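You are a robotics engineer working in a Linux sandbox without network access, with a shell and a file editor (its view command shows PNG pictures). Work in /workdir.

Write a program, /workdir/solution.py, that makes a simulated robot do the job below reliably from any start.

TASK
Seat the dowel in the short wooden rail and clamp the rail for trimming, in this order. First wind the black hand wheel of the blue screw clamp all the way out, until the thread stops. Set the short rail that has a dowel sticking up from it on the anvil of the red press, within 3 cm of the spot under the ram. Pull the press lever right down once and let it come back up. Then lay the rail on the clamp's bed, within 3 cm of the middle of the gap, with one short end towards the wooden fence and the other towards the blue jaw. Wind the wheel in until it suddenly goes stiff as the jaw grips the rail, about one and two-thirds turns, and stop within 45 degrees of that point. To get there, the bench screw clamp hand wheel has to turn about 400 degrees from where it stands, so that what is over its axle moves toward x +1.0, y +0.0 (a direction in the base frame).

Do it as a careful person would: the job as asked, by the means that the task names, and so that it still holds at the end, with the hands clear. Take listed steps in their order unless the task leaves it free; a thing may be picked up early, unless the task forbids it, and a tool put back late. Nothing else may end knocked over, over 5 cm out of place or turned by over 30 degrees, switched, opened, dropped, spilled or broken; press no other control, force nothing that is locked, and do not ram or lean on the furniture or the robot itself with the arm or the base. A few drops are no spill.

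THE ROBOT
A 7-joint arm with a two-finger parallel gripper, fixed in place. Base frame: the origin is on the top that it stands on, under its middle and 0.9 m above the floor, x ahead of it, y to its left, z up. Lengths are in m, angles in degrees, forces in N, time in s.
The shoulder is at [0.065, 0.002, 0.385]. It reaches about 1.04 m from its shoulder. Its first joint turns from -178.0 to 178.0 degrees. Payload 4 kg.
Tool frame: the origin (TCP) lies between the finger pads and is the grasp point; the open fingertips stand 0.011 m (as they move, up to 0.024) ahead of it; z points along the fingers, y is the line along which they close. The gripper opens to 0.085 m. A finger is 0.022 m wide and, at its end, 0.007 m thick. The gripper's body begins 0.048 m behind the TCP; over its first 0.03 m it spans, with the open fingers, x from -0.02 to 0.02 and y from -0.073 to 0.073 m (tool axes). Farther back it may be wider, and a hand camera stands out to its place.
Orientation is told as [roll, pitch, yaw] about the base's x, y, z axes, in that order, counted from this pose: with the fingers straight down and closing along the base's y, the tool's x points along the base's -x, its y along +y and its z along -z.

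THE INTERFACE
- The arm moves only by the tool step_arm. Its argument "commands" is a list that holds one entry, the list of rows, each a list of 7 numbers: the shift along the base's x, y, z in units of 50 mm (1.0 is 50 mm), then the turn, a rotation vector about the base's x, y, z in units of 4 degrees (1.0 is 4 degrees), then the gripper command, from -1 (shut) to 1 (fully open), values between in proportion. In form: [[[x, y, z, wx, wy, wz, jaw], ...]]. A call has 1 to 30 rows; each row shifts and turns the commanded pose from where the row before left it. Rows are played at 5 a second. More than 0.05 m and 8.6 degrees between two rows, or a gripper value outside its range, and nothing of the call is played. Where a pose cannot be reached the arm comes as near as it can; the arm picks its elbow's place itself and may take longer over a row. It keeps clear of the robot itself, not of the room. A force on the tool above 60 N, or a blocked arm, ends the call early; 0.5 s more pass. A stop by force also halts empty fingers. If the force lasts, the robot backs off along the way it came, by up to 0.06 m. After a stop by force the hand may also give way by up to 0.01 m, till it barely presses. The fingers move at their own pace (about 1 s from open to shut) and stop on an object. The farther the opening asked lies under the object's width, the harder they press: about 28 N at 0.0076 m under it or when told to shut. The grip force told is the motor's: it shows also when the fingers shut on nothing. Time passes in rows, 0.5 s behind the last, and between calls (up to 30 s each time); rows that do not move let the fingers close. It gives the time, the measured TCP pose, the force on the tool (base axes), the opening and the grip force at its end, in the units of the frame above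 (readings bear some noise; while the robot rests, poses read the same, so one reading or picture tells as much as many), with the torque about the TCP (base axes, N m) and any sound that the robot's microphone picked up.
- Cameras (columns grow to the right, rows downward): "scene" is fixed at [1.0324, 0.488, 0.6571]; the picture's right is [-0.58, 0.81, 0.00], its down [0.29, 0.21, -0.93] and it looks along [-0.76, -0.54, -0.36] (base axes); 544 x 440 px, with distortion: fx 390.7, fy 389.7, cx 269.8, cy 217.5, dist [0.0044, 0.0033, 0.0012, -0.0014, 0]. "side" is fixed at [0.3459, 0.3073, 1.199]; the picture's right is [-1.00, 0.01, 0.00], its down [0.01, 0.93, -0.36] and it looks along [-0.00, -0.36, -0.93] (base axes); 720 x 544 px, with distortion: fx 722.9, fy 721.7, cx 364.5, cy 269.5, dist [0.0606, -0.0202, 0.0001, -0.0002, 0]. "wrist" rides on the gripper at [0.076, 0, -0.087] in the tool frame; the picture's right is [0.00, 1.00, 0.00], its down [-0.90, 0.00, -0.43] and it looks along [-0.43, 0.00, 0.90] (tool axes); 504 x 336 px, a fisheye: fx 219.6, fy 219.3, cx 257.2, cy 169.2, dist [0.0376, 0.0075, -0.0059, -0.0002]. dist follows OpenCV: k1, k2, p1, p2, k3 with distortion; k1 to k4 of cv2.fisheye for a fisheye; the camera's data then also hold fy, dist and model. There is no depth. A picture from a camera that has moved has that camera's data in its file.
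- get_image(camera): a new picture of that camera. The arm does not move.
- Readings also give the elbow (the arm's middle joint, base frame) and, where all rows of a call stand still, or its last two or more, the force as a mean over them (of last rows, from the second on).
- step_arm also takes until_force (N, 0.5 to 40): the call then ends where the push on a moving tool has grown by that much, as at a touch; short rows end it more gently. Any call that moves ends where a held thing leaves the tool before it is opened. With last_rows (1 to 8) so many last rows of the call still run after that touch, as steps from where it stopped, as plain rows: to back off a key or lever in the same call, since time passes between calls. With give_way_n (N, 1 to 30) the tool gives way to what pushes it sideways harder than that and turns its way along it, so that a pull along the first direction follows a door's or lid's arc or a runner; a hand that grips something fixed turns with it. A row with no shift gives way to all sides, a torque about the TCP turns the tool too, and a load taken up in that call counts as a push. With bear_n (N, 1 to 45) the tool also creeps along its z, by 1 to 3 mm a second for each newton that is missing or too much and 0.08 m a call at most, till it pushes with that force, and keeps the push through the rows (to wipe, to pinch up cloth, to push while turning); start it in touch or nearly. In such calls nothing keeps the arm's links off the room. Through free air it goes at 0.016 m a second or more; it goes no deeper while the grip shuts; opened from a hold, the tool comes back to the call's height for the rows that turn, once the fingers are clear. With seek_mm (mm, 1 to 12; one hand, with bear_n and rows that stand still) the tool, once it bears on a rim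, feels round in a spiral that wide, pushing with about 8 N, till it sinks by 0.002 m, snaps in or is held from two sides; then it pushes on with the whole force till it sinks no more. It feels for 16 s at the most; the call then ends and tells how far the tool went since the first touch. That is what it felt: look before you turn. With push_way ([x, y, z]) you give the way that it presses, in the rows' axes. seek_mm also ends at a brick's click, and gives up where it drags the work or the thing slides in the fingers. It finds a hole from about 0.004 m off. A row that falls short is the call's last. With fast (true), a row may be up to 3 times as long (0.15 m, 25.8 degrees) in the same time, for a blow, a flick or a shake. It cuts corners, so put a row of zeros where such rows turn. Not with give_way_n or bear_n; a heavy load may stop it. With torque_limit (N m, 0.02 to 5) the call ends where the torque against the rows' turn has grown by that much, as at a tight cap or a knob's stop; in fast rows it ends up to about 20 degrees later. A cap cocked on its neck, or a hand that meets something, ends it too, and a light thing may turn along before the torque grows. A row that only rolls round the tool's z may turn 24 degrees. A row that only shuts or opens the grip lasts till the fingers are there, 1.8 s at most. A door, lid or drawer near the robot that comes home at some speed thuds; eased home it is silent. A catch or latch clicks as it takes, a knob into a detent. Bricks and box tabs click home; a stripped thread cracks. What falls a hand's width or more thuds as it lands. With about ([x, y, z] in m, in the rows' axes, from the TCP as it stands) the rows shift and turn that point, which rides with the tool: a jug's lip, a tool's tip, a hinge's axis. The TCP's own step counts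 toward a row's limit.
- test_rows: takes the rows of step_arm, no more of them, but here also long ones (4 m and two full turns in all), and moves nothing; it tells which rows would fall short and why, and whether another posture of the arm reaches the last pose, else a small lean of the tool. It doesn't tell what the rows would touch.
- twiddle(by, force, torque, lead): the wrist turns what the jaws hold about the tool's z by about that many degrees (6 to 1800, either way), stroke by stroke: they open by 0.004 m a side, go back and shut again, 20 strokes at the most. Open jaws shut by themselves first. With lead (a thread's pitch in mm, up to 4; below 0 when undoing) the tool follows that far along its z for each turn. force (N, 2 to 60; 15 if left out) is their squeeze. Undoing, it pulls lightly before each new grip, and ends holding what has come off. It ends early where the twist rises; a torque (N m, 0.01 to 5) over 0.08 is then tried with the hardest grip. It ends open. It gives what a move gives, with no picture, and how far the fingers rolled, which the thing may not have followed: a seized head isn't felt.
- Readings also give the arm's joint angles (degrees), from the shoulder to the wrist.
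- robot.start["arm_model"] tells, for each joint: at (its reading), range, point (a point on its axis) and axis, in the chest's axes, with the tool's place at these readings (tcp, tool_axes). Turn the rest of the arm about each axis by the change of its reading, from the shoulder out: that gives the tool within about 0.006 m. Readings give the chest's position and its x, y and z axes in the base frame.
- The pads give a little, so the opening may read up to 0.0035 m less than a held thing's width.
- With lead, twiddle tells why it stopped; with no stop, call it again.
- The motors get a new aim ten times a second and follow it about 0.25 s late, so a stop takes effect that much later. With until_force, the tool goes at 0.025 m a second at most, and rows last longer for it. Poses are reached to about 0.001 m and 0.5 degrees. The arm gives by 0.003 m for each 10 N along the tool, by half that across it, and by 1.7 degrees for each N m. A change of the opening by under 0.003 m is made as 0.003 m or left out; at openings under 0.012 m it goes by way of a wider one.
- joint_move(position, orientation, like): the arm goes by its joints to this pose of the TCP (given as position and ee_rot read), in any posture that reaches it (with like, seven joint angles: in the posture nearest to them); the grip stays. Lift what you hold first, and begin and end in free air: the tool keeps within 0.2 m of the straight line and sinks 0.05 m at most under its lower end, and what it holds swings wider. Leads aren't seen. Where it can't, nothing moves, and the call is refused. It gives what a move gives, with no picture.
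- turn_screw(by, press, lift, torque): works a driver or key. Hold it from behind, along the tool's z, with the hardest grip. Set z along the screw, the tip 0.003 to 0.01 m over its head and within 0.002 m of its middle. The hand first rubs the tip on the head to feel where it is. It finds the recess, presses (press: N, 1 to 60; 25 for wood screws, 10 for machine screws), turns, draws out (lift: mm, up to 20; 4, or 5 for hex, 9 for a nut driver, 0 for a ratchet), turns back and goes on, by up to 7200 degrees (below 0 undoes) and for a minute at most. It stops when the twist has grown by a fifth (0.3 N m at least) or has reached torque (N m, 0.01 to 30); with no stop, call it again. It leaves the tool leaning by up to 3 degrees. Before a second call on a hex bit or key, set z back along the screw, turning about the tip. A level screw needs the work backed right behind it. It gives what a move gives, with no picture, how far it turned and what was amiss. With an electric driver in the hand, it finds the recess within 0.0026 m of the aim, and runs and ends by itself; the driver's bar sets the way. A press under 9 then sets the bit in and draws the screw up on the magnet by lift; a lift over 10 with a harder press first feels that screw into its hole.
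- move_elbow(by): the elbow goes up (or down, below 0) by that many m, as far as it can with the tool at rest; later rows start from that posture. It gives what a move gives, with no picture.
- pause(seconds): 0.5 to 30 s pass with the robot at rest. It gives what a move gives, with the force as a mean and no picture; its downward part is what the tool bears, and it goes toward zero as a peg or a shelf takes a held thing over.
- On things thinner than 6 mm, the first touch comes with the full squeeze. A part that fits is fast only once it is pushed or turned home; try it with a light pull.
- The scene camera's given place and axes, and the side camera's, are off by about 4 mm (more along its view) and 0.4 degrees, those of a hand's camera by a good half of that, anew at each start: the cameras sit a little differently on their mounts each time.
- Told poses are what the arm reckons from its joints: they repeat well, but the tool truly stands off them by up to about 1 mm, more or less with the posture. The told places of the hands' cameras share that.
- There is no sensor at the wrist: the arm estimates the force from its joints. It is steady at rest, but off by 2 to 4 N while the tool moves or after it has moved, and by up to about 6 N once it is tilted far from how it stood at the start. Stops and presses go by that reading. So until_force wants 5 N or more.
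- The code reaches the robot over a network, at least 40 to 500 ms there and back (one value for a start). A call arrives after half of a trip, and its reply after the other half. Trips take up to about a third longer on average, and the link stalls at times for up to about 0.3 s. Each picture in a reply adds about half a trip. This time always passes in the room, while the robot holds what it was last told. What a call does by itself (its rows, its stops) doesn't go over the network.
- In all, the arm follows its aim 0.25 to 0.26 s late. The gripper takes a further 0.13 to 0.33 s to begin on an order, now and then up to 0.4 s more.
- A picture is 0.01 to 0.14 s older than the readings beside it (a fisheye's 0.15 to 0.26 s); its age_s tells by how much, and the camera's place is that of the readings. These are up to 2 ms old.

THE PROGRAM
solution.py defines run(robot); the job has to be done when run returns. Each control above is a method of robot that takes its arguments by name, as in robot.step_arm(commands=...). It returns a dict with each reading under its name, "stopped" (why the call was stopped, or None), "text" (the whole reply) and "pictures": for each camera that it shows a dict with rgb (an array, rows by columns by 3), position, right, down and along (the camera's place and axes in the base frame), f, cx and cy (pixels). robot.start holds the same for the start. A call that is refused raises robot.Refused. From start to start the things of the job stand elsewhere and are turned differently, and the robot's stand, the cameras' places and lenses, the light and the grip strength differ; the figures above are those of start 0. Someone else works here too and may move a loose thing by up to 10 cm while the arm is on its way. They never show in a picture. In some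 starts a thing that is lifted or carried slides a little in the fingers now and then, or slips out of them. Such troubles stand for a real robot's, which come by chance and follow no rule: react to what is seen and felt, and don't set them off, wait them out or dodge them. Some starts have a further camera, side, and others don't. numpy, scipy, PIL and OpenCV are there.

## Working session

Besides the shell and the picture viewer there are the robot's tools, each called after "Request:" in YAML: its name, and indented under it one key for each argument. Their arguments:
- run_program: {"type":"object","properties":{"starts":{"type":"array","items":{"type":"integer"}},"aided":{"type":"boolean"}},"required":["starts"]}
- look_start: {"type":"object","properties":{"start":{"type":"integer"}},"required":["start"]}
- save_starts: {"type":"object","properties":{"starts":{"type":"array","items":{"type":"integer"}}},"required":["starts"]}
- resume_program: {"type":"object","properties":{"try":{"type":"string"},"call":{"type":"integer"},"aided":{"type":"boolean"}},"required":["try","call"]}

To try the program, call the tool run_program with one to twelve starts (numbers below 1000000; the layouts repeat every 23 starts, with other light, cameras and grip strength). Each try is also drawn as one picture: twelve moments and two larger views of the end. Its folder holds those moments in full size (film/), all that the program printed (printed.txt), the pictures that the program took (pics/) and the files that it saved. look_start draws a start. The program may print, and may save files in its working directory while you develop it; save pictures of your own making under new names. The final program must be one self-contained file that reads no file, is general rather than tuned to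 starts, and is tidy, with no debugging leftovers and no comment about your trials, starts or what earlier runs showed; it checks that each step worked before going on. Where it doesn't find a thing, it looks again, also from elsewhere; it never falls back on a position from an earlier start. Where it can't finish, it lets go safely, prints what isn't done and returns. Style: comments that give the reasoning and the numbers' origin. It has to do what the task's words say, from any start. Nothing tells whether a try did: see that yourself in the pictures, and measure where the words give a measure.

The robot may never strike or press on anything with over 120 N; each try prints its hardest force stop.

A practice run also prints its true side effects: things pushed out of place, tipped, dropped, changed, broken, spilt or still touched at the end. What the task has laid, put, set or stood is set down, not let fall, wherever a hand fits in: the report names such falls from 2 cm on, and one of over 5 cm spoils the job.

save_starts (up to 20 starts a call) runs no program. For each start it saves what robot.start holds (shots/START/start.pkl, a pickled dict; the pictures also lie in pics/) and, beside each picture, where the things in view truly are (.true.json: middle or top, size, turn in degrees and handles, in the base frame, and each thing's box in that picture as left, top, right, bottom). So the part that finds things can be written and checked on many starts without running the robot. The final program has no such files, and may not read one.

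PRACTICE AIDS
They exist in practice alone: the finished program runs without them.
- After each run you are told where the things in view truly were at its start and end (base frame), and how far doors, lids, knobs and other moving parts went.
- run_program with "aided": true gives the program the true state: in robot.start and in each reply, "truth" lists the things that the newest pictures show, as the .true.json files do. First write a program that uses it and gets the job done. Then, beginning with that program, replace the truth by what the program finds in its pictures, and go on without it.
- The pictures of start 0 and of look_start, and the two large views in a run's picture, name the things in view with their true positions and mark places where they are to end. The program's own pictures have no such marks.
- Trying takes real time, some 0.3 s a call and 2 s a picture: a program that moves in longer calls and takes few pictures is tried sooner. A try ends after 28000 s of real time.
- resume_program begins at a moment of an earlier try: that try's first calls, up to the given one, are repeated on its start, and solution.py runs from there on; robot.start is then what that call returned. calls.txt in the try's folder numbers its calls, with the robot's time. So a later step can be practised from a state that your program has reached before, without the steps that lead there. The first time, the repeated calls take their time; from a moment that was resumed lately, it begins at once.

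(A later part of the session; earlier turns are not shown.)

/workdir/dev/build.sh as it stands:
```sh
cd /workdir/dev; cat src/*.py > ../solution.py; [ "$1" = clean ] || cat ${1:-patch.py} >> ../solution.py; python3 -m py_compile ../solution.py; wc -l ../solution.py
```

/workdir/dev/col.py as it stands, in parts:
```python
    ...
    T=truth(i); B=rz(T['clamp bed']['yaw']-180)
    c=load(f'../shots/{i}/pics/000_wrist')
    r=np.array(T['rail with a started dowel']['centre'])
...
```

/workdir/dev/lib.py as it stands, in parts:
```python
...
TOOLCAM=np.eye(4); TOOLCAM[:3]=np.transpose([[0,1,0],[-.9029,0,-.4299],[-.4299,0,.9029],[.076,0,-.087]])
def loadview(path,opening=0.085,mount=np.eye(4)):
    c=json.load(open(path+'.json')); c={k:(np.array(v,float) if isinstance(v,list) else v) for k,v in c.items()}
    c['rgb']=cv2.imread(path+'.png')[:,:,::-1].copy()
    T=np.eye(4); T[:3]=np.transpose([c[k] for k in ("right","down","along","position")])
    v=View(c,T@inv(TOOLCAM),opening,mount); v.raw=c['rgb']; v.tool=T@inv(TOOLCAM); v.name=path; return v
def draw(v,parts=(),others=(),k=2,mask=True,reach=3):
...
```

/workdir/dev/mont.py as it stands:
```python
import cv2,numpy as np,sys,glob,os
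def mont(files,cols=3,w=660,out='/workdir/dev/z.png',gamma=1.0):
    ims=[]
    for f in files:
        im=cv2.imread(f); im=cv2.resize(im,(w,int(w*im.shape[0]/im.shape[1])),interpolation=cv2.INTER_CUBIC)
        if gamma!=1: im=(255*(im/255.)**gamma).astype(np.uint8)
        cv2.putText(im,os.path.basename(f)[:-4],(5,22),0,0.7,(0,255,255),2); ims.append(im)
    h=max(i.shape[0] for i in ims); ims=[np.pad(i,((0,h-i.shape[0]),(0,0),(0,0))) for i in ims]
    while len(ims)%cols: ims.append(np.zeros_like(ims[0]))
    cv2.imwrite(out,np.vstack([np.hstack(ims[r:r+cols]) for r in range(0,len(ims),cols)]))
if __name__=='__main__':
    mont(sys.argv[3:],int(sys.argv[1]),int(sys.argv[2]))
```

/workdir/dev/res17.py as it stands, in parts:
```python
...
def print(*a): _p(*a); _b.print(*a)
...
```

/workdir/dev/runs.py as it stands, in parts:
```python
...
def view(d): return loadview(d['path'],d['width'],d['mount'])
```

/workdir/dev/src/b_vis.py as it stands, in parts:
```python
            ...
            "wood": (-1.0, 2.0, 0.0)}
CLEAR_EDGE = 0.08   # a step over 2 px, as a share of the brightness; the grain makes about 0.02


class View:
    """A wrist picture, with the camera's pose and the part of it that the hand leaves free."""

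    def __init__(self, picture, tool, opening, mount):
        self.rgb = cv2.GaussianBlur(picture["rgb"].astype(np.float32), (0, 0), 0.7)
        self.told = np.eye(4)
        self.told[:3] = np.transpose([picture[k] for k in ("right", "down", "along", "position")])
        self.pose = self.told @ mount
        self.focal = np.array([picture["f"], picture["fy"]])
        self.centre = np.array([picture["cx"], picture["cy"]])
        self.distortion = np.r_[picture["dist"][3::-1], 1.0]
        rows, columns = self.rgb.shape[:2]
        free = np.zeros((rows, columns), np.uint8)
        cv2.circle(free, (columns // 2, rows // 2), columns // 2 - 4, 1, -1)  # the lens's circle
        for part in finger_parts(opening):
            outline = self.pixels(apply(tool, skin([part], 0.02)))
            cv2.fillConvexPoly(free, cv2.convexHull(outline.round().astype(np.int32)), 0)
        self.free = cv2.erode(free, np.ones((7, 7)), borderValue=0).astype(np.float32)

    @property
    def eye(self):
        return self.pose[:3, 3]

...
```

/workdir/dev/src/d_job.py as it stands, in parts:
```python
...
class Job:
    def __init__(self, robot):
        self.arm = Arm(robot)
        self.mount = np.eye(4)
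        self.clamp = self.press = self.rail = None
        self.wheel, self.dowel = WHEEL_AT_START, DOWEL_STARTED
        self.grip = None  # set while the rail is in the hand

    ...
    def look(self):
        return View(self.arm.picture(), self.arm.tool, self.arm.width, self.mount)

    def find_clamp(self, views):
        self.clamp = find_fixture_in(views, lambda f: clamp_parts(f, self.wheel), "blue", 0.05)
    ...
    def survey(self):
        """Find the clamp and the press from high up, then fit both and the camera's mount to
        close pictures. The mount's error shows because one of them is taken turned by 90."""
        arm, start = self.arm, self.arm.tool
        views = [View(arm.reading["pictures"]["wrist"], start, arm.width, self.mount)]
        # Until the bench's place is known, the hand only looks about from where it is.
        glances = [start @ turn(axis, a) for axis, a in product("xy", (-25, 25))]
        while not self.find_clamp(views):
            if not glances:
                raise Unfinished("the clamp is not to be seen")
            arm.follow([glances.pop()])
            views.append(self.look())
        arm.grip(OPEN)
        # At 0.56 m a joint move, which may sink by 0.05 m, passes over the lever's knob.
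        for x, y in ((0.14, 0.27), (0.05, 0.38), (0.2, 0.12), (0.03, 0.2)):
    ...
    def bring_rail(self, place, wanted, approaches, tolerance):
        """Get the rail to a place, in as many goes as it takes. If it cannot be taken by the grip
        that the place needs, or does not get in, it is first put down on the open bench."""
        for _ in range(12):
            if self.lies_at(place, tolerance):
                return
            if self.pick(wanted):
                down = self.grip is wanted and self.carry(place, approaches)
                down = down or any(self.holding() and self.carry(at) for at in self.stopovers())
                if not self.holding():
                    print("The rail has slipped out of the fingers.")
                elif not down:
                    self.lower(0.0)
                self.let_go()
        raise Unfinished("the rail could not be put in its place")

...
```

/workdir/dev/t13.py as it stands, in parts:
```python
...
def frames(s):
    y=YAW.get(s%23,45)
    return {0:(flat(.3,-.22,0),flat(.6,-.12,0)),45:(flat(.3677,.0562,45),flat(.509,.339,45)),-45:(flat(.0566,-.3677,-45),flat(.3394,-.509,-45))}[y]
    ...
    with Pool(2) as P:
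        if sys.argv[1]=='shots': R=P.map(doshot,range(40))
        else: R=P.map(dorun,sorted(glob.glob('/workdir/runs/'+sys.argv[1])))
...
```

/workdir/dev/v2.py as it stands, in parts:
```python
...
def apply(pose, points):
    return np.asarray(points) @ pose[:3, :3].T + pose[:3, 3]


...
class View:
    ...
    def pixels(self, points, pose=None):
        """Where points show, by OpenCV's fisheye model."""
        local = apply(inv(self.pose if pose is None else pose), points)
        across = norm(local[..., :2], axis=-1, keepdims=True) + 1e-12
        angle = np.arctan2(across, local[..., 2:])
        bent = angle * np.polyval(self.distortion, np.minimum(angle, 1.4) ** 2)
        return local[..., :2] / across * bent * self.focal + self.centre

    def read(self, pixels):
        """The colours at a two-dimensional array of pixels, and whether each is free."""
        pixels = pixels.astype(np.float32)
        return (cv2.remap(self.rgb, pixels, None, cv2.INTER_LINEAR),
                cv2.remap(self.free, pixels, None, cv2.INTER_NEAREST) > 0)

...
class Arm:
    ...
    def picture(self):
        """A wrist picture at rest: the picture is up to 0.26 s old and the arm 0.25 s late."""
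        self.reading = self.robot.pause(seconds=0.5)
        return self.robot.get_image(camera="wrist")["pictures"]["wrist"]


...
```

Request:
save_starts:
  starts: [220,221,222,223,224,225,226,227,228,229,230,231,232,233,234,235,236,237,238,239]

```text
shots/220: start.pkl, pics/000_scene.true.json, pics/000_wrist.true.json, pics/000_side.true.json
shots/221: start.pkl, pics/000_scene.true.json, pics/000_wrist.true.json, pics/000_side.true.json
shots/222: start.pkl, pics/000_scene.true.json, pics/000_wrist.true.json, pics/000_side.true.json
shots/223: start.pkl, pics/000_scene.true.json, pics/000_wrist.true.json, pics/000_side.true.json
shots/224: start.pkl, pics/000_scene.true.json, pics/000_wrist.true.json, pics/000_side.true.json
shots/225: start.pkl, pics/000_scene.true.json, pics/000_wrist.true.json, pics/000_side.true.json
shots/226: start.pkl, pics/000_scene.true.json, pics/000_wrist.true.json, pics/000_side.true.json
shots/227: start.pkl, pics/000_scene.true.json, pics/000_wrist.true.json, pics/000_side.true.json
shots/228: start.pkl, pics/000_scene.true.json, pics/000_wrist.true.json, pics/000_side.true.json
shots/229: start.pkl, pics/000_scene.true.json, pics/000_wrist.true.json, pics/000_side.true.json
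shots/230: start.pkl, pics/000_scene.true.json, pics/000_wrist.true.json, pics/000_side.true.json
shots/231: start.pkl, pics/000_scene.true.json, pics/000_wrist.true.json, pics/000_side.true.json
shots/232: start.pkl, pics/000_scene.true.json, pics/000_wrist.true.json, pics/000_side.true.json
shots/233: start.pkl, pics/000_scene.true.json, pics/000_wrist.true.json, pics/000_side.true.json
shots/234: start.pkl, pics/000_scene.true.json, pics/000_wrist.true.json, pics/000_side.true.json
shots/235: start.pkl, pics/000_scene.true.json, pics/000_wrist.true.json, pics/000_side.true.json
shots/236: start.pkl, pics/000_scene.true.json, pics/000_wrist.true.json, pics/000_side.true.json
shots/237: start.pkl, pics/000_scene.true.json, pics/000_wrist.true.json, pics/000_side.true.json
shots/238: start.pkl, pics/000_scene.true.json, pics/000_wrist.true.json, pics/000_side.true.json
shots/239: start.pkl, pics/000_scene.true.json, pics/000_wrist.true.json, pics/000_side.true.json
```

Request:
save_starts:
  starts: [240,241,242,243,244,245,246,247,248,249,250,251,252,253,254,255,256,257,258,259]

```text
shots/240: start.pkl, pics/000_scene.true.json, pics/000_wrist.true.json, pics/000_side.true.json
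shots/241: start.pkl, pics/000_scene.true.json, pics/000_wrist.true.json, pics/000_side.true.json
shots/242: start.pkl, pics/000_scene.true.json, pics/000_wrist.true.json, pics/000_side.true.json
shots/243: start.pkl, pics/000_scene.true.json, pics/000_wrist.true.json, pics/000_side.true.json
shots/244: start.pkl, pics/000_scene.true.json, pics/000_wrist.true.json, pics/000_side.true.json
shots/245: start.pkl, pics/000_scene.true.json, pics/000_wrist.true.json, pics/000_side.true.json
shots/246: start.pkl, pics/000_scene.true.json, pics/000_wrist.true.json, pics/000_side.true.json
shots/247: start.pkl, pics/000_scene.true.json, pics/000_wrist.true.json, pics/000_side.true.json
shots/248: start.pkl, pics/000_scene.true.json, pics/000_wrist.true.json, pics/000_side.true.json
shots/249: start.pkl, pics/000_scene.true.json, pics/000_wrist.true.json, pics/000_side.true.json
shots/250: start.pkl, pics/000_scene.true.json, pics/000_wrist.true.json, pics/000_side.true.json
shots/251: start.pkl, pics/000_scene.true.json, pics/000_wrist.true.json, pics/000_side.true.json
shots/252: start.pkl, pics/000_scene.true.json, pics/000_wrist.true.json, pics/000_side.true.json
shots/253: start.pkl, pics/000_scene.true.json, pics/000_wrist.true.json, pics/000_side.true.json
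shots/254: start.pkl, pics/000_scene.true.json, pics/000_wrist.true.json, pics/000_side.true.json
shots/255: start.pkl, pics/000_scene.true.json, pics/000_wrist.true.json, pics/000_side.true.json
shots/256: start.pkl, pics/000_scene.true.json, pics/000_wrist.true.json, pics/000_side.true.json
shots/257: start.pkl, pics/000_scene.true.json, pics/000_wrist.true.json, pics/000_side.true.json
shots/258: start.pkl, pics/000_scene.true.json, pics/000_wrist.true.json, pics/000_side.true.json
shots/259: start.pkl, pics/000_scene.true.json, pics/000_wrist.true.json, pics/000_side.true.json
```

Request:
save_starts:
  starts: [260,261,262,263,264,265,266,267,268,269,270,271,272,273,274,275,276,277,278,279]

```text
shots/260: start.pkl, pics/000_scene.true.json, pics/000_wrist.true.json, pics/000_side.true.json
shots/261: start.pkl, pics/000_scene.true.json, pics/000_wrist.true.json, pics/000_side.true.json
shots/262: start.pkl, pics/000_scene.true.json, pics/000_wrist.true.json, pics/000_side.true.json
shots/263: start.pkl, pics/000_scene.true.json, pics/000_wrist.true.json, pics/000_side.true.json
shots/264: start.pkl, pics/000_scene.true.json, pics/000_wrist.true.json, pics/000_side.true.json
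shots/265: start.pkl, pics/000_scene.true.json, pics/000_wrist.true.json, pics/000_side.true.json
shots/266: start.pkl, pics/000_scene.true.json, pics/000_wrist.true.json, pics/000_side.true.json
shots/267: start.pkl, pics/000_scene.true.json, pics/000_wrist.true.json, pics/000_side.true.json
shots/268: start.pkl, pics/000_scene.true.json, pics/000_wrist.true.json, pics/000_side.true.json
shots/269: start.pkl, pics/000_scene.true.json, pics/000_wrist.true.json, pics/000_side.true.json
shots/270: start.pkl, pics/000_scene.true.json, pics/000_wrist.true.json, pics/000_side.true.json
shots/271: start.pkl, pics/000_scene.true.json, pics/000_wrist.true.json, pics/000_side.true.json
shots/272: start.pkl, pics/000_scene.true.json, pics/000_wrist.true.json, pics/000_side.true.json
shots/273: start.pkl, pics/000_scene.true.json, pics/000_wrist.true.json, pics/000_side.true.json
shots/274: start.pkl, pics/000_scene.true.json, pics/000_wrist.true.json, pics/000_side.true.json
shots/275: start.pkl, pics/000_scene.true.json, pics/000_wrist.true.json, pics/000_side.true.json
shots/276: start.pkl, pics/000_scene.true.json, pics/000_wrist.true.json, pics/000_side.true.json
shots/277: start.pkl, pics/000_scene.true.json, pics/000_wrist.true.json, pics/000_side.true.json
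shots/278: start.pkl, pics/000_scene.true.json, pics/000_wrist.true.json, pics/000_side.true.json
shots/279: start.pkl, pics/000_scene.true.json, pics/000_wrist.true.json, pics/000_side.true.json
```

Request:
save_starts:
  starts: [280,281,282,283,284,285,286,287,288,289,290,291,292,293,294,295,296,297,298,299]

```text
shots/280: start.pkl, pics/000_scene.true.json, pics/000_wrist.true.json, pics/000_side.true.json
shots/281: start.pkl, pics/000_scene.true.json, pics/000_wrist.true.json, pics/000_side.true.json
shots/282: start.pkl, pics/000_scene.true.json, pics/000_wrist.true.json, pics/000_side.true.json
shots/283: start.pkl, pics/000_scene.true.json, pics/000_wrist.true.json, pics/000_side.true.json
shots/284: start.pkl, pics/000_scene.true.json, pics/000_wrist.true.json, pics/000_side.true.json
shots/285: start.pkl, pics/000_scene.true.json, pics/000_wrist.true.json, pics/000_side.true.json
shots/286: start.pkl, pics/000_scene.true.json, pics/000_wrist.true.json, pics/000_side.true.json
shots/287: start.pkl, pics/000_scene.true.json, pics/000_wrist.true.json, pics/000_side.true.json
shots/288: start.pkl, pics/000_scene.true.json, pics/000_wrist.true.json, pics/000_side.true.json
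shots/289: start.pkl, pics/000_scene.true.json, pics/000_wrist.true.json, pics/000_side.true.json
shots/290: start.pkl, pics/000_scene.true.json, pics/000_wrist.true.json, pics/000_side.true.json
shots/291: start.pkl, pics/000_scene.true.json, pics/000_wrist.true.json, pics/000_side.true.json
shots/292: start.pkl, pics/000_scene.true.json, pics/000_wrist.true.json, pics/000_side.true.json
shots/293: start.pkl, pics/000_scene.true.json, pics/000_wrist.true.json, pics/000_side.true.json
shots/294: start.pkl, pics/000_scene.true.json, pics/000_wrist.true.json, pics/000_side.true.json
shots/295: start.pkl, pics/000_scene.true.json, pics/000_wrist.true.json, pics/000_side.true.json
shots/296: start.pkl, pics/000_scene.true.json, pics/000_wrist.true.json, pics/000_side.true.json
shots/297: start.pkl, pics/000_scene.true.json, pics/000_wrist.true.json, pics/000_side.true.json
shots/298: start.pkl, pics/000_scene.true.json, pics/000_wrist.true.json, pics/000_side.true.json
shots/299: start.pkl, pics/000_scene.true.json, pics/000_wrist.true.json, pics/000_side.true.json
```

```bash
cd /workdir/dev && cat > t17.py <<'E'
from lib import *
import os
rows=[]
for d in sorted(glob.glob('/workdir/shots/*'),key=lambda d:int(d.split('/')[-1]))+sorted(glob.glob('/workdir/runs/01[7-9]*')):
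    s=int(d.split('/')[-1].split('start')[-1])
    for cam in ('wrist','scene','side'):
        f=f'{d}/pics/000_{cam}.png'
        if not os.path.exists(f): continue
        im=cv2.imread(f)[:,:,::-1].astype(float); c=im[40:260,90:410] if cam=='wrist' else im
        m=c.mean((0,1)); g=c.mean(2)
        noise=np.median(abs(cv2.Laplacian(g,cv2.CV_64F)))
        gr=np.hypot(cv2.Sobel(g,cv2.CV_64F,1,0),cv2.Sobel(g,cv2.CV_64F,0,1))/8
        rows.append((cam,s,m[0]/m[1],m[2]/m[1],m[1],(c.max(2)>250).mean(),noise/m[1]*100,np.percentile(gr,99.5)/m[1],f))
import pickle; pickle.dump(rows,open('t17.pkl','wb'))
for cam in ('wrist','scene','side'):
    R=[r for r in rows if r[0]==cam]; A=np.array([r[2:8] for r in R]); print(cam,len(R))
    for i,n in enumerate(('R/G','B/G','G','clip','noise','sharp')):
        o=np.argsort(A[:,i]); print(f'  {n:6}',np.percentile(A[:,i],[5,50,95]).round(2),'low',[(R[j][1],round(float(A[j,i]),2)) for j in o[:4]],'high',[(R[j][1],round(float(A[j,i]),2)) for j in o[::-1][:5]])
E
python3 t17.py
```

```text
wrist 164
  R/G    [1.11 1.22 1.33] low [(29, 1.06), (1010, 1.08), (293, 1.08), (225, 1.09)] high [(1012, 1.55), (4, 1.38), (272, 1.37), (14, 1.36), (296, 1.35)]
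  B/G    [0.69 0.77 0.84] low [(263, 0.66), (1012, 0.67), (295, 0.67), (296, 0.67)] high [(1000, 0.9), (29, 0.88), (273, 0.87), (293, 0.87), (239, 0.87)]
  G      [ 80.6   98.46 127.21] low [(234, 66.61), (4, 69.88), (241, 74.52), (16, 77.3)] high [(289, 151.66), (242, 143.03), (17, 142.23), (35, 142.03), (1011, 130.01)]
  clip   [0. 0. 0.] low [(1, 0.0), (3, 0.0), (6, 0.0), (4, 0.0)] high [(267, 0.0), (285, 0.0), (1011, 0.0), (17, 0.0), (242, 0.0)]
  noise  [2.05 3.47 5.64] low [(17, 1.64), (1010, 1.82), (268, 1.85), (226, 1.9)] high [(259, 6.69), (202, 6.4), (5, 6.16), (290, 5.93), (27, 5.92)]
  sharp  [0.28 0.38 0.48] low [(1010, 0.21), (35, 0.23), (32, 0.26), (237, 0.27)] high [(205, 0.56), (228, 0.55), (238, 0.53), (230, 0.52), (259, 0.52)]
scene 164
  R/G    [1.06 1.14 1.2 ] low [(1010, 1.03), (289, 1.03), (29, 1.05), (265, 1.05)] high [(21, 1.23), (290, 1.23), (210, 1.23), (1021, 1.21), (4, 1.21)]
  B/G    [0.77 0.82 0.89] low [(263, 0.74), (8, 0.76), (269, 0.76), (20, 0.77)] high [(265, 0.94), (29, 0.91), (1010, 0.91), (255, 0.9), (230, 0.9)]
  G      [ 87.95 101.59 122.89] low [(27, 77.46), (248, 78.78), (262, 81.15), (233, 85.31)] high [(242, 132.04), (282, 127.4), (22, 126.12), (293, 125.5), (298, 125.43)]
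  clip   [0. 0. 0.] low [(2, 0.0), (11, 0.0), (10, 0.0), (9, 0.0)] high [(1018, 0.02), (1021, 0.01), (1011, 0.01), (7, 0.0), (22, 0.0)]
  noise  [2.01 3.47 5.42] low [(276, 1.62), (1018, 1.64), (12, 1.83), (257, 1.84)] high [(14, 6.22), (214, 6.15), (280, 5.8), (205, 5.66), (231, 5.56)]
  sharp  [0.35 0.44 0.56] low [(272, 0.32), (289, 0.33), (245, 0.33), (12, 0.34)] high [(6, 0.62), (249, 0.62), (206, 0.6), (24, 0.58), (283, 0.57)]
side 164
  R/G    [1.1  1.18 1.25] low [(265, 1.05), (259, 1.05), (230, 1.07), (6, 1.07)] high [(238, 1.27), (298, 1.27), (19, 1.27), (1008, 1.27), (285, 1.26)]
  B/G    [0.75 0.8  0.86] low [(24, 0.72), (285, 0.73), (19, 0.73), (216, 0.74)] high [(265, 0.9), (229, 0.88), (259, 0.88), (6, 0.87), (230, 0.87)]
  G      [ 84.86 100.61 121.39] low [(15, 75.3), (285, 78.22), (246, 80.14), (224, 80.44)] high [(29, 141.18), (256, 131.19), (19, 130.74), (1021, 127.94), (35, 127.14)]
  clip   [0.   0.   0.01] low [(1, 0.0), (5, 0.0), (7, 0.0), (15, 0.0)] high [(29, 0.08), (256, 0.06), (35, 0.05), (6, 0.04), (297, 0.04)]
  noise  [1.76 2.93 4.91] low [(6, 1.39), (237, 1.59), (17, 1.61), (1016, 1.68)] high [(290, 6.06), (1020, 5.65), (223, 5.52), (228, 5.27), (37, 5.07)]
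  sharp  [0.32 0.38 0.46] low [(31, 0.29), (240, 0.3), (286, 0.3), (280, 0.3)] high [(271, 0.48), (37, 0.48), (273, 0.47), (285, 0.47), (255, 0.47)]
```

```bash
cd /workdir/dev && cat > t18.py <<'E'
from lib import *
from t13 import frames
import os
def patch(V,fr,xs,ys,z):
    g=apply(fr,np.dstack(np.meshgrid(np.linspace(*xs,20),np.linspace(*ys,20),[z])).reshape(20,20,3))
    col,free=V.read(V.pixels(g)); return np.median(col[free],0) if free.sum()>20 else np.full(3,np.nan)
R=[]
for d in sorted(glob.glob('/workdir/shots/*'))+sorted(glob.glob('/workdir/runs/01[7-9]*')):
    s=int(d.split('/')[-1].split('start')[-1]); V=loadview(d+'/pics/000_wrist'); c,p=frames(s)
    bench=patch(V,c,(.12,.3),(.2,.32),0); raw=V.raw.astype(float)
    body=raw[310:332,215:300].mean((0,1))
    circ=cv2.circle(np.zeros(V.free.shape,np.uint8),(252,168),240,1,-1)>0
    hand_=raw[circ&(V.free==0)&(np.arange(336)[:,None]>200)&(np.arange(336)[:,None]<330)]
    dark=hand_[hand_.sum(1)<np.median(hand_.sum(1))].mean(0)
    R.append((s,bench,body,dark,raw[V.free>0].mean(0),np.median(raw[V.free>0],0)))
S=np.array([r[0] for r in R]); ch=lambda A:np.log(A[:,[0,2]]/A[:,[1]])
B=ch(np.array([r[1] for r in R])); k=list(S).index(1012)
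print('bench',np.nanmedian(np.exp(B),0),np.nanstd(np.delete(B,k,0),0),B[k]-np.nanmedian(B,0))
for i,n in ((2,'body'),(3,'dark'),(4,'mean'),(5,'median')):
    E=ch(np.array([r[i] for r in R])); D=B-E; D-=np.nanmedian(D,0)
    print(n,np.median(np.exp(E),0),'resid sd',np.nanstd(D,0),'max',np.nanmax(abs(D),0),'1012',D[k])
for d in ('017_start1004','018_start1012','017_start1011','018_start1013'):
    A=np.array([cv2.imread(f)[310:332,215:300,::-1].mean((0,1)) for f in sorted(glob.glob(f'/workdir/runs/{d}/pics/*wrist.png'))])
    print(d,A[:,1].min().round(),A[:,1].max().round(),np.exp(ch(A)).min(0),np.exp(ch(A)).max(0))
E
python3 t18.py
```

```text
bench [1.3751 0.6616] [0.0364 0.0471] [ 0.2792 -0.1881]
body [1.0885 0.8403] resid sd [0.0388 0.052 ] max [0.1289 0.1674] 1012 [-0.1275  0.1395]
dark [1.1011 0.8209] resid sd [0.0372 0.0507] max [0.1779 0.1661] 1012 [-0.1779  0.1661]
mean [1.173  0.7988] resid sd [0.0374 0.0505] max [0.0835 0.1093] 1012 [ 0.0214 -0.0289]
median [1.2018 0.771 ] resid sd [0.0533 0.0772] max [0.1252 0.1489] 1012 [ 0.0665 -0.0871]
017_start1004 12.0 21.0 [1.1076 0.5914] [1.4962 0.8184]
018_start1012 17.0 31.0 [1.4775 0.6059] [1.6315 0.7205]
017_start1011 26.0 38.0 [1.118  0.6703] [1.3699 0.8655]
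018_start1013 18.0 32.0 [1.0427 0.7783] [1.2352 0.9495]
```

```bash
cd /workdir/dev && python3 - <<'E'
import glob,numpy as np
from lib import *
M=[]
for f in glob.glob('/workdir/shots/*/pics/000_wrist.json'):
    V=loadview(f[:-5]); M.append(V.raw[V.free>0].mean(0))
print(np.median(M,0),np.min(M,0),np.max(M,0))
E
python3 mont.py 5 330 $(ls ../runs/018_start1013/pics/*wrist.png | tail -n +13 | head -20)
```

```text
[122.2727 104.2533  83.5521] [94.1937 77.9114 58.0332] [177.0579 151.0678 123.2051]
```

View /workdir/dev/z.png

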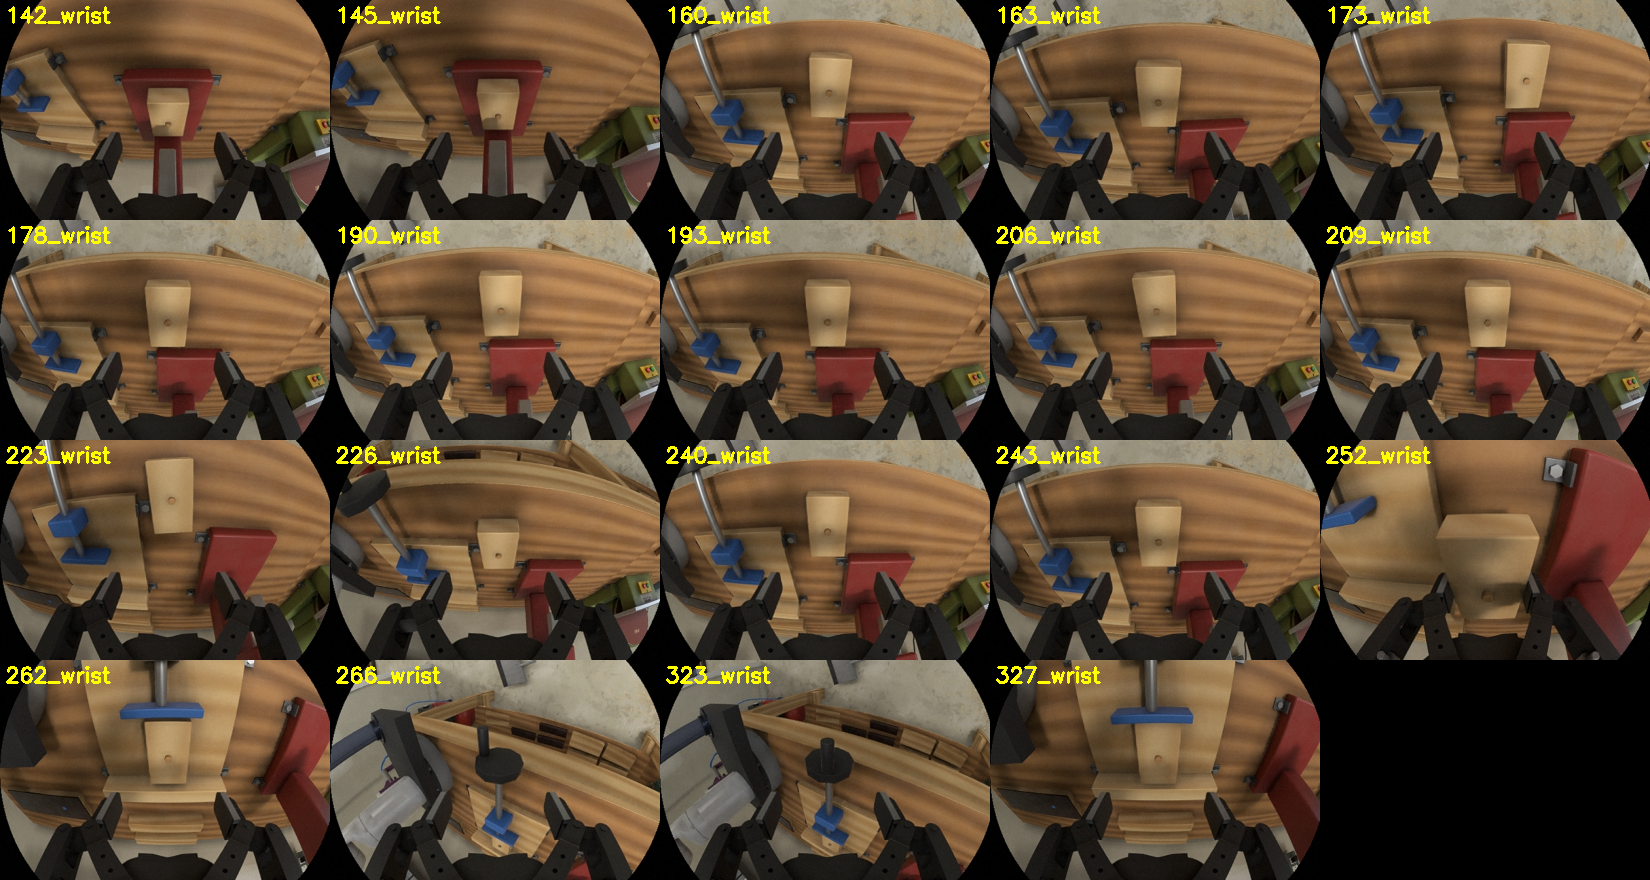

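```bash
cd /workdir/dev && python3 - <<'E'
def edit(p,pairs):
    s=open(p).read()
    for a,b in pairs:
        assert s.count(a)==1,a
        s=s.replace(a,b)
    open(p,'w').write(s)
edit('src/b_vis.py',[
('''CLEAR_EDGE = 0.08   # a step over 2 px, as a share of the brightness; the grain makes about 0.02
''','''CLEAR_EDGE = 0.08   # a step over 2 px, as a share of the brightness; the grain makes about 0.02
WARM_GREY = 122, 104, 84    # what the wooden bench and the floor average to, seen from high up
'''),
('''    """A wrist picture, with the camera's pose and the part of it that the hand leaves free."""

    def __init__(self, picture, tool, opening, mount):
        self.rgb = cv2.GaussianBlur(picture["rgb"].astype(np.float32), (0, 0), 0.7)
        self.told''','''    """A wrist picture, with the camera's pose and the part of it that the hand leaves free.
    The `gains` undo the camera's colour cast. Left out, they are taken from the picture itself,
    which then has to be a wide view."""

    def __init__(self, picture, tool, opening, mount, gains=None):
        self.told'''),
('''        rows, columns = self.rgb.shape[:2]
''','''        rows, columns = picture["rgb"].shape[:2]
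'''),
('''        self.free = cv2.erode(free, np.ones((7, 7)), borderValue=0).astype(np.float32)
''','''        self.free = cv2.erode(free, np.ones((7, 7)), borderValue=0).astype(np.float32)
        self.gains = WARM_GREY / picture["rgb"][self.free > 0].mean(0) if gains is None else gains
        self.rgb = cv2.GaussianBlur((picture["rgb"] * self.gains).astype(np.float32), (0, 0), 0.7)
''')])
edit('src/d_job.py',[
('''        self.mount = np.eye(4)
''','''        self.mount, self.gains = np.eye(4), None  # the camera's errors of place and of colour
'''),
('''self.arm.width, self.mount)

''','''self.arm.width, self.mount, self.gains)

'''),
('''arm.width, self.mount)]
''','''arm.width, self.mount)]
        self.gains = views[0].gains
'''),
('for _ in range(12):','for _ in range(20):')])
edit('lib.py',[
('''    v=View(c,T@inv(TOOLCAM),opening,mount);''','''    import os
    if CAST is not None: c['rgb']=(c['rgb']*CAST).clip(0,255).astype(np.uint8)
    first=os.path.dirname(path)+'/000_wrist'
    v=View(c,T@inv(TOOLCAM),opening,mount,None if path==first or not os.path.exists(first+'.png') else loadview(first).gains);'''),
('def loadview','import os\nCAST=np.array(eval(os.environ["CAST"])) if "CAST" in os.environ else None\ndef loadview')])
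E
awk 'length>100{print FILENAME": "FNR}' src/*.py; python3 t13.py '01[78]*'; CAST='(.72,1,1.35)' python3 t13.py '018*101[0-6]'; cat t8.py | head -50
```

```text
017_start1000 blue n=3 good=3 ((0.85), 308, (2.9), (0.0)) bad=0 t=0.7 | red n=6 good=3 ((0.86), 340, (0.2), (0.4)) bad=0.41 t=1.0
017_start1001 blue n=2 good=2 ((0.93), 389, (4.4), (0.5)) bad=0 t=0.6 | red n=6 good=3 ((0.85), 324, (5.7), (0.1)) bad=0.32 t=1.0
017_start1002 blue n=3 good=3 ((0.83), 287, (3.0), (0.2)) bad=0 t=0.7 | red n=6 good=3 ((0.69), 317, (0.8), (0.2)) bad=0.36 t=1.1
017_start1003 blue n=2 good=2 ((0.98), 389, (4.5), (0.0)) bad=0 t=0.6 | red n=6 good=3 ((0.9), 325, (1.0), (0.2)) bad=0.4 t=1.0
017_start1004 blue n=3 good=3 ((0.77), 312, (7.3), (0.2)) bad=0 t=0.7 | red n=6 good=3 ((0.8), 333, (3.1), (1.0)) bad=0.43 t=1.0
017_start1005 blue n=3 good=3 ((0.89), 379, (7.1), (0.5)) bad=0 t=0.7 | red n=6 good=3 ((0.77), 331, (2.3), (0.0)) bad=0.35 t=1.2
017_start1006 blue n=3 good=3 ((0.93), 329, (3.6), (0.5)) bad=0 t=0.7 | red n=8 good=2 ((0.81), 334, (4.1), (0.7)) bad=0.34 t=1.3
017_start1007 blue n=3 good=3 ((0.84), 350, (5.4), (0.2)) bad=0 t=0.8 | red n=10 good=3 ((0.85), 319, (2.1), (0.6)) bad=0.36 t=1.4
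017_start1008 blue n=2 good=2 ((0.91), 390, (0.5), (0.2)) bad=0 t=0.7 | red n=8 good=2 ((0.82), 322, (1.9), (0.9)) bad=0.44 t=1.3
017_start1009 blue n=3 good=3 ((0.9), 306, (3.0), (0.1)) bad=0 t=0.8 | red n=10 good=2 ((0.78), 333, (2.3), (1.0)) bad=0.34 t=1.4
017_start1010 blue n=2 good=2 ((0.84), 381, (2.9), (0.2)) bad=0 t=0.6 | red n=6 good=3 ((0.83), 328, (3.8), (0.5)) bad=0.39 t=1.0
017_start1011 blue n=3 good=3 ((0.75), 303, (4.1), (0.2)) bad=0 t=0.7 | red n=6 good=3 ((0.81), 333, (1.2), (0.2)) bad=0.4 t=1.0
018_start1012 blue n=2 good=2 ((0.95), 389, (6.3), (0.0)) bad=0 t=0.7 | red n=6 good=3 ((0.65), 309, (4.4), (0.3)) bad=0.37 t=1.2
018_start1013 blue n=2 good=2 ((0.92), 350, (1.6), (0.0)) bad=0 t=0.6 | red n=8 good=3 ((0.75), 343, (1.7), (0.7)) bad=0.32 t=1.4
018_start1014 blue n=2 good=2 ((0.97), 356, (0.8), (0.5)) bad=0 t=0.7 | red n=8 good=2 ((0.82), 320, (2.6), (0.3)) bad=0.41 t=1.1
018_start1015 blue n=3 good=3 ((0.89), 354, (4.6), (0.1)) bad=0 t=0.7 | red n=10 good=3 ((0.74), 340, (7.8), (0.3)) bad=0.4 t=1.3
018_start1016 blue n=2 good=2 ((0.96), 391, (0.6), (0.1)) bad=0 t=0.7 | red n=8 good=2 ((0.86), 329, (2.8), (0.5)) bad=0.42 t=1.4
018_start1017 blue n=3 good=3 ((0.84), 310, (5.9), (0.2)) bad=0 t=0.7 | red n=6 good=3 ((0.87), 342, (2.9), (0.3)) bad=0.42 t=1.0
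018_start1018 blue n=2 good=2 ((0.88), 386, (1.5), (0.1)) bad=0 t=0.6 | red n=6 good=3 ((0.82), 337, (3.2), (0.4)) bad=0.39 t=1.0
018_start1019 blue n=2 good=2 ((0.86), 342, (1.7), (0.3)) bad=0 t=0.7 | red n=6 good=3 ((0.79), 304, (3.4), (0.1)) bad=0.4 t=1.0
018_start1020 blue n=2 good=2 ((0.81), 385, (5.2), (0.0)) bad=0 t=0.6 | red n=4 good=2 ((0.78), 292, (4.8), (0.5)) bad=0.39 t=1.1
018_start1021 blue n=3 good=3 ((0.95), 349, (4.2), (0.1)) bad=0 t=0.8 | red n=10 good=3 ((0.76), 331, (3.4), (0.1)) bad=0.37 t=1.4
018_start1022 blue n=3 good=3 ((0.81), 319, (3.6), (0.0)) bad=0 t=0.7 | red n=6 good=3 ((0.86), 336, (1.7), (0.4)) bad=0.39 t=1.0
018_start1023 blue n=2 good=2 ((0.91), 381, (3.4), (0.1)) bad=0 t=0.6 | red n=6 good=3 ((0.83), 329, (1.8), (0.3)) bad=0.43 t=1.0
018_start1012 blue n=2 good=2 ((0.95), 389, (6.3), (0.0)) bad=0 t=0.6 | red n=6 good=3 ((0.65), 309, (4.0), (0.1)) bad=0.38 t=1.1
018_start1013 blue n=2 good=2 ((0.92), 350, (1.6), (0.0)) bad=0 t=0.6 | red n=8 good=3 ((0.73), 342, (1.7), (0.7)) bad=0.31 t=1.2
018_start1014 blue n=2 good=2 ((0.97), 356, (0.9), (0.5)) bad=0 t=0.6 | red n=8 good=2 ((0.81), 320, (2.6), (0.3)) bad=0.41 t=1.2
018_start1015 blue n=3 good=3 ((0.89), 354, (4.6), (0.1)) bad=0 t=0.7 | red n=10 good=3 ((0.74), 340, (7.9), (0.3)) bad=0.41 t=1.6
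018_start1016 blue n=2 good=2 ((0.96), 391, (0.6), (0.1)) bad=0 t=0.6 | red n=8 good=3 ((0.86), 329, (2.7), (0.5)) bad=0.43 t=1.2
from runs import *
import sys,time
for run in sys.argv[1:]:
  last=None
  for d in load(run):
    if 'see_rail' not in d['next'] or 'arted dowel' not in d['truth']: continue
    v=view(d); fx=clamp_parts(d['clamp'],d['truth'].get(' hand wheel',0))+press_parts(d['press'])
    t=time.time(); r=find_rail_in(v,apply(v.tool,(0,0,.12)),.25,None,.022-d['truth'].get('beech dowel',0),fx)
    c,y=d['truth']['arted dowel'][:2]
    e=None if r is None else 1000*(apply(r,(0,0,.015))-c)
    if r is None or norm(e)>5 or r[2,2]<.999: print(run,d['n'],e,None if r is None else (round(wrap(heading(r)+90-y,180),1),round(np.degrees(np.arccos(min(1,r[2,2]))))),d['truth']['arted dowel'],round(time.time()-t,1))
```

```bash
cd /workdir/dev && sed -i 's/R=P.map(doshot,range(40))/R=P.map(doshot,sorted(int(d.split("\/")[-1]) for d in glob.glob("\/workdir\/shots\/*")))/' t13.py && python3 t13.py shots > t13.out; python3 - <<'E'
import re,numpy as np
v=[]
for l in open('/workdir/dev/t13.out'):
    b=l.split('|')[0]; m=re.search(r'good=(\d+) \(\(([\d.]+)\), (\d+)',b); bad=float(re.search(r'bad=([\d.]+)',b).group(1))
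    v.append((float(m.group(2)) if m else 0,bad,l.split()[0]))
print(len(v),sorted(v)[:6],max(x[1] for x in v))
E
bash build.sh clean; cp ../solution.py v3.py
```

```text
140 [(0.73, 0.34, '221'), (0.76, 0.0, '17'), (0.76, 0.0, '19'), (0.76, 0.0, '268'), (0.77, 0.0, '222'), (0.78, 0.0, '203')] 0.34
1157 ../solution.py
```

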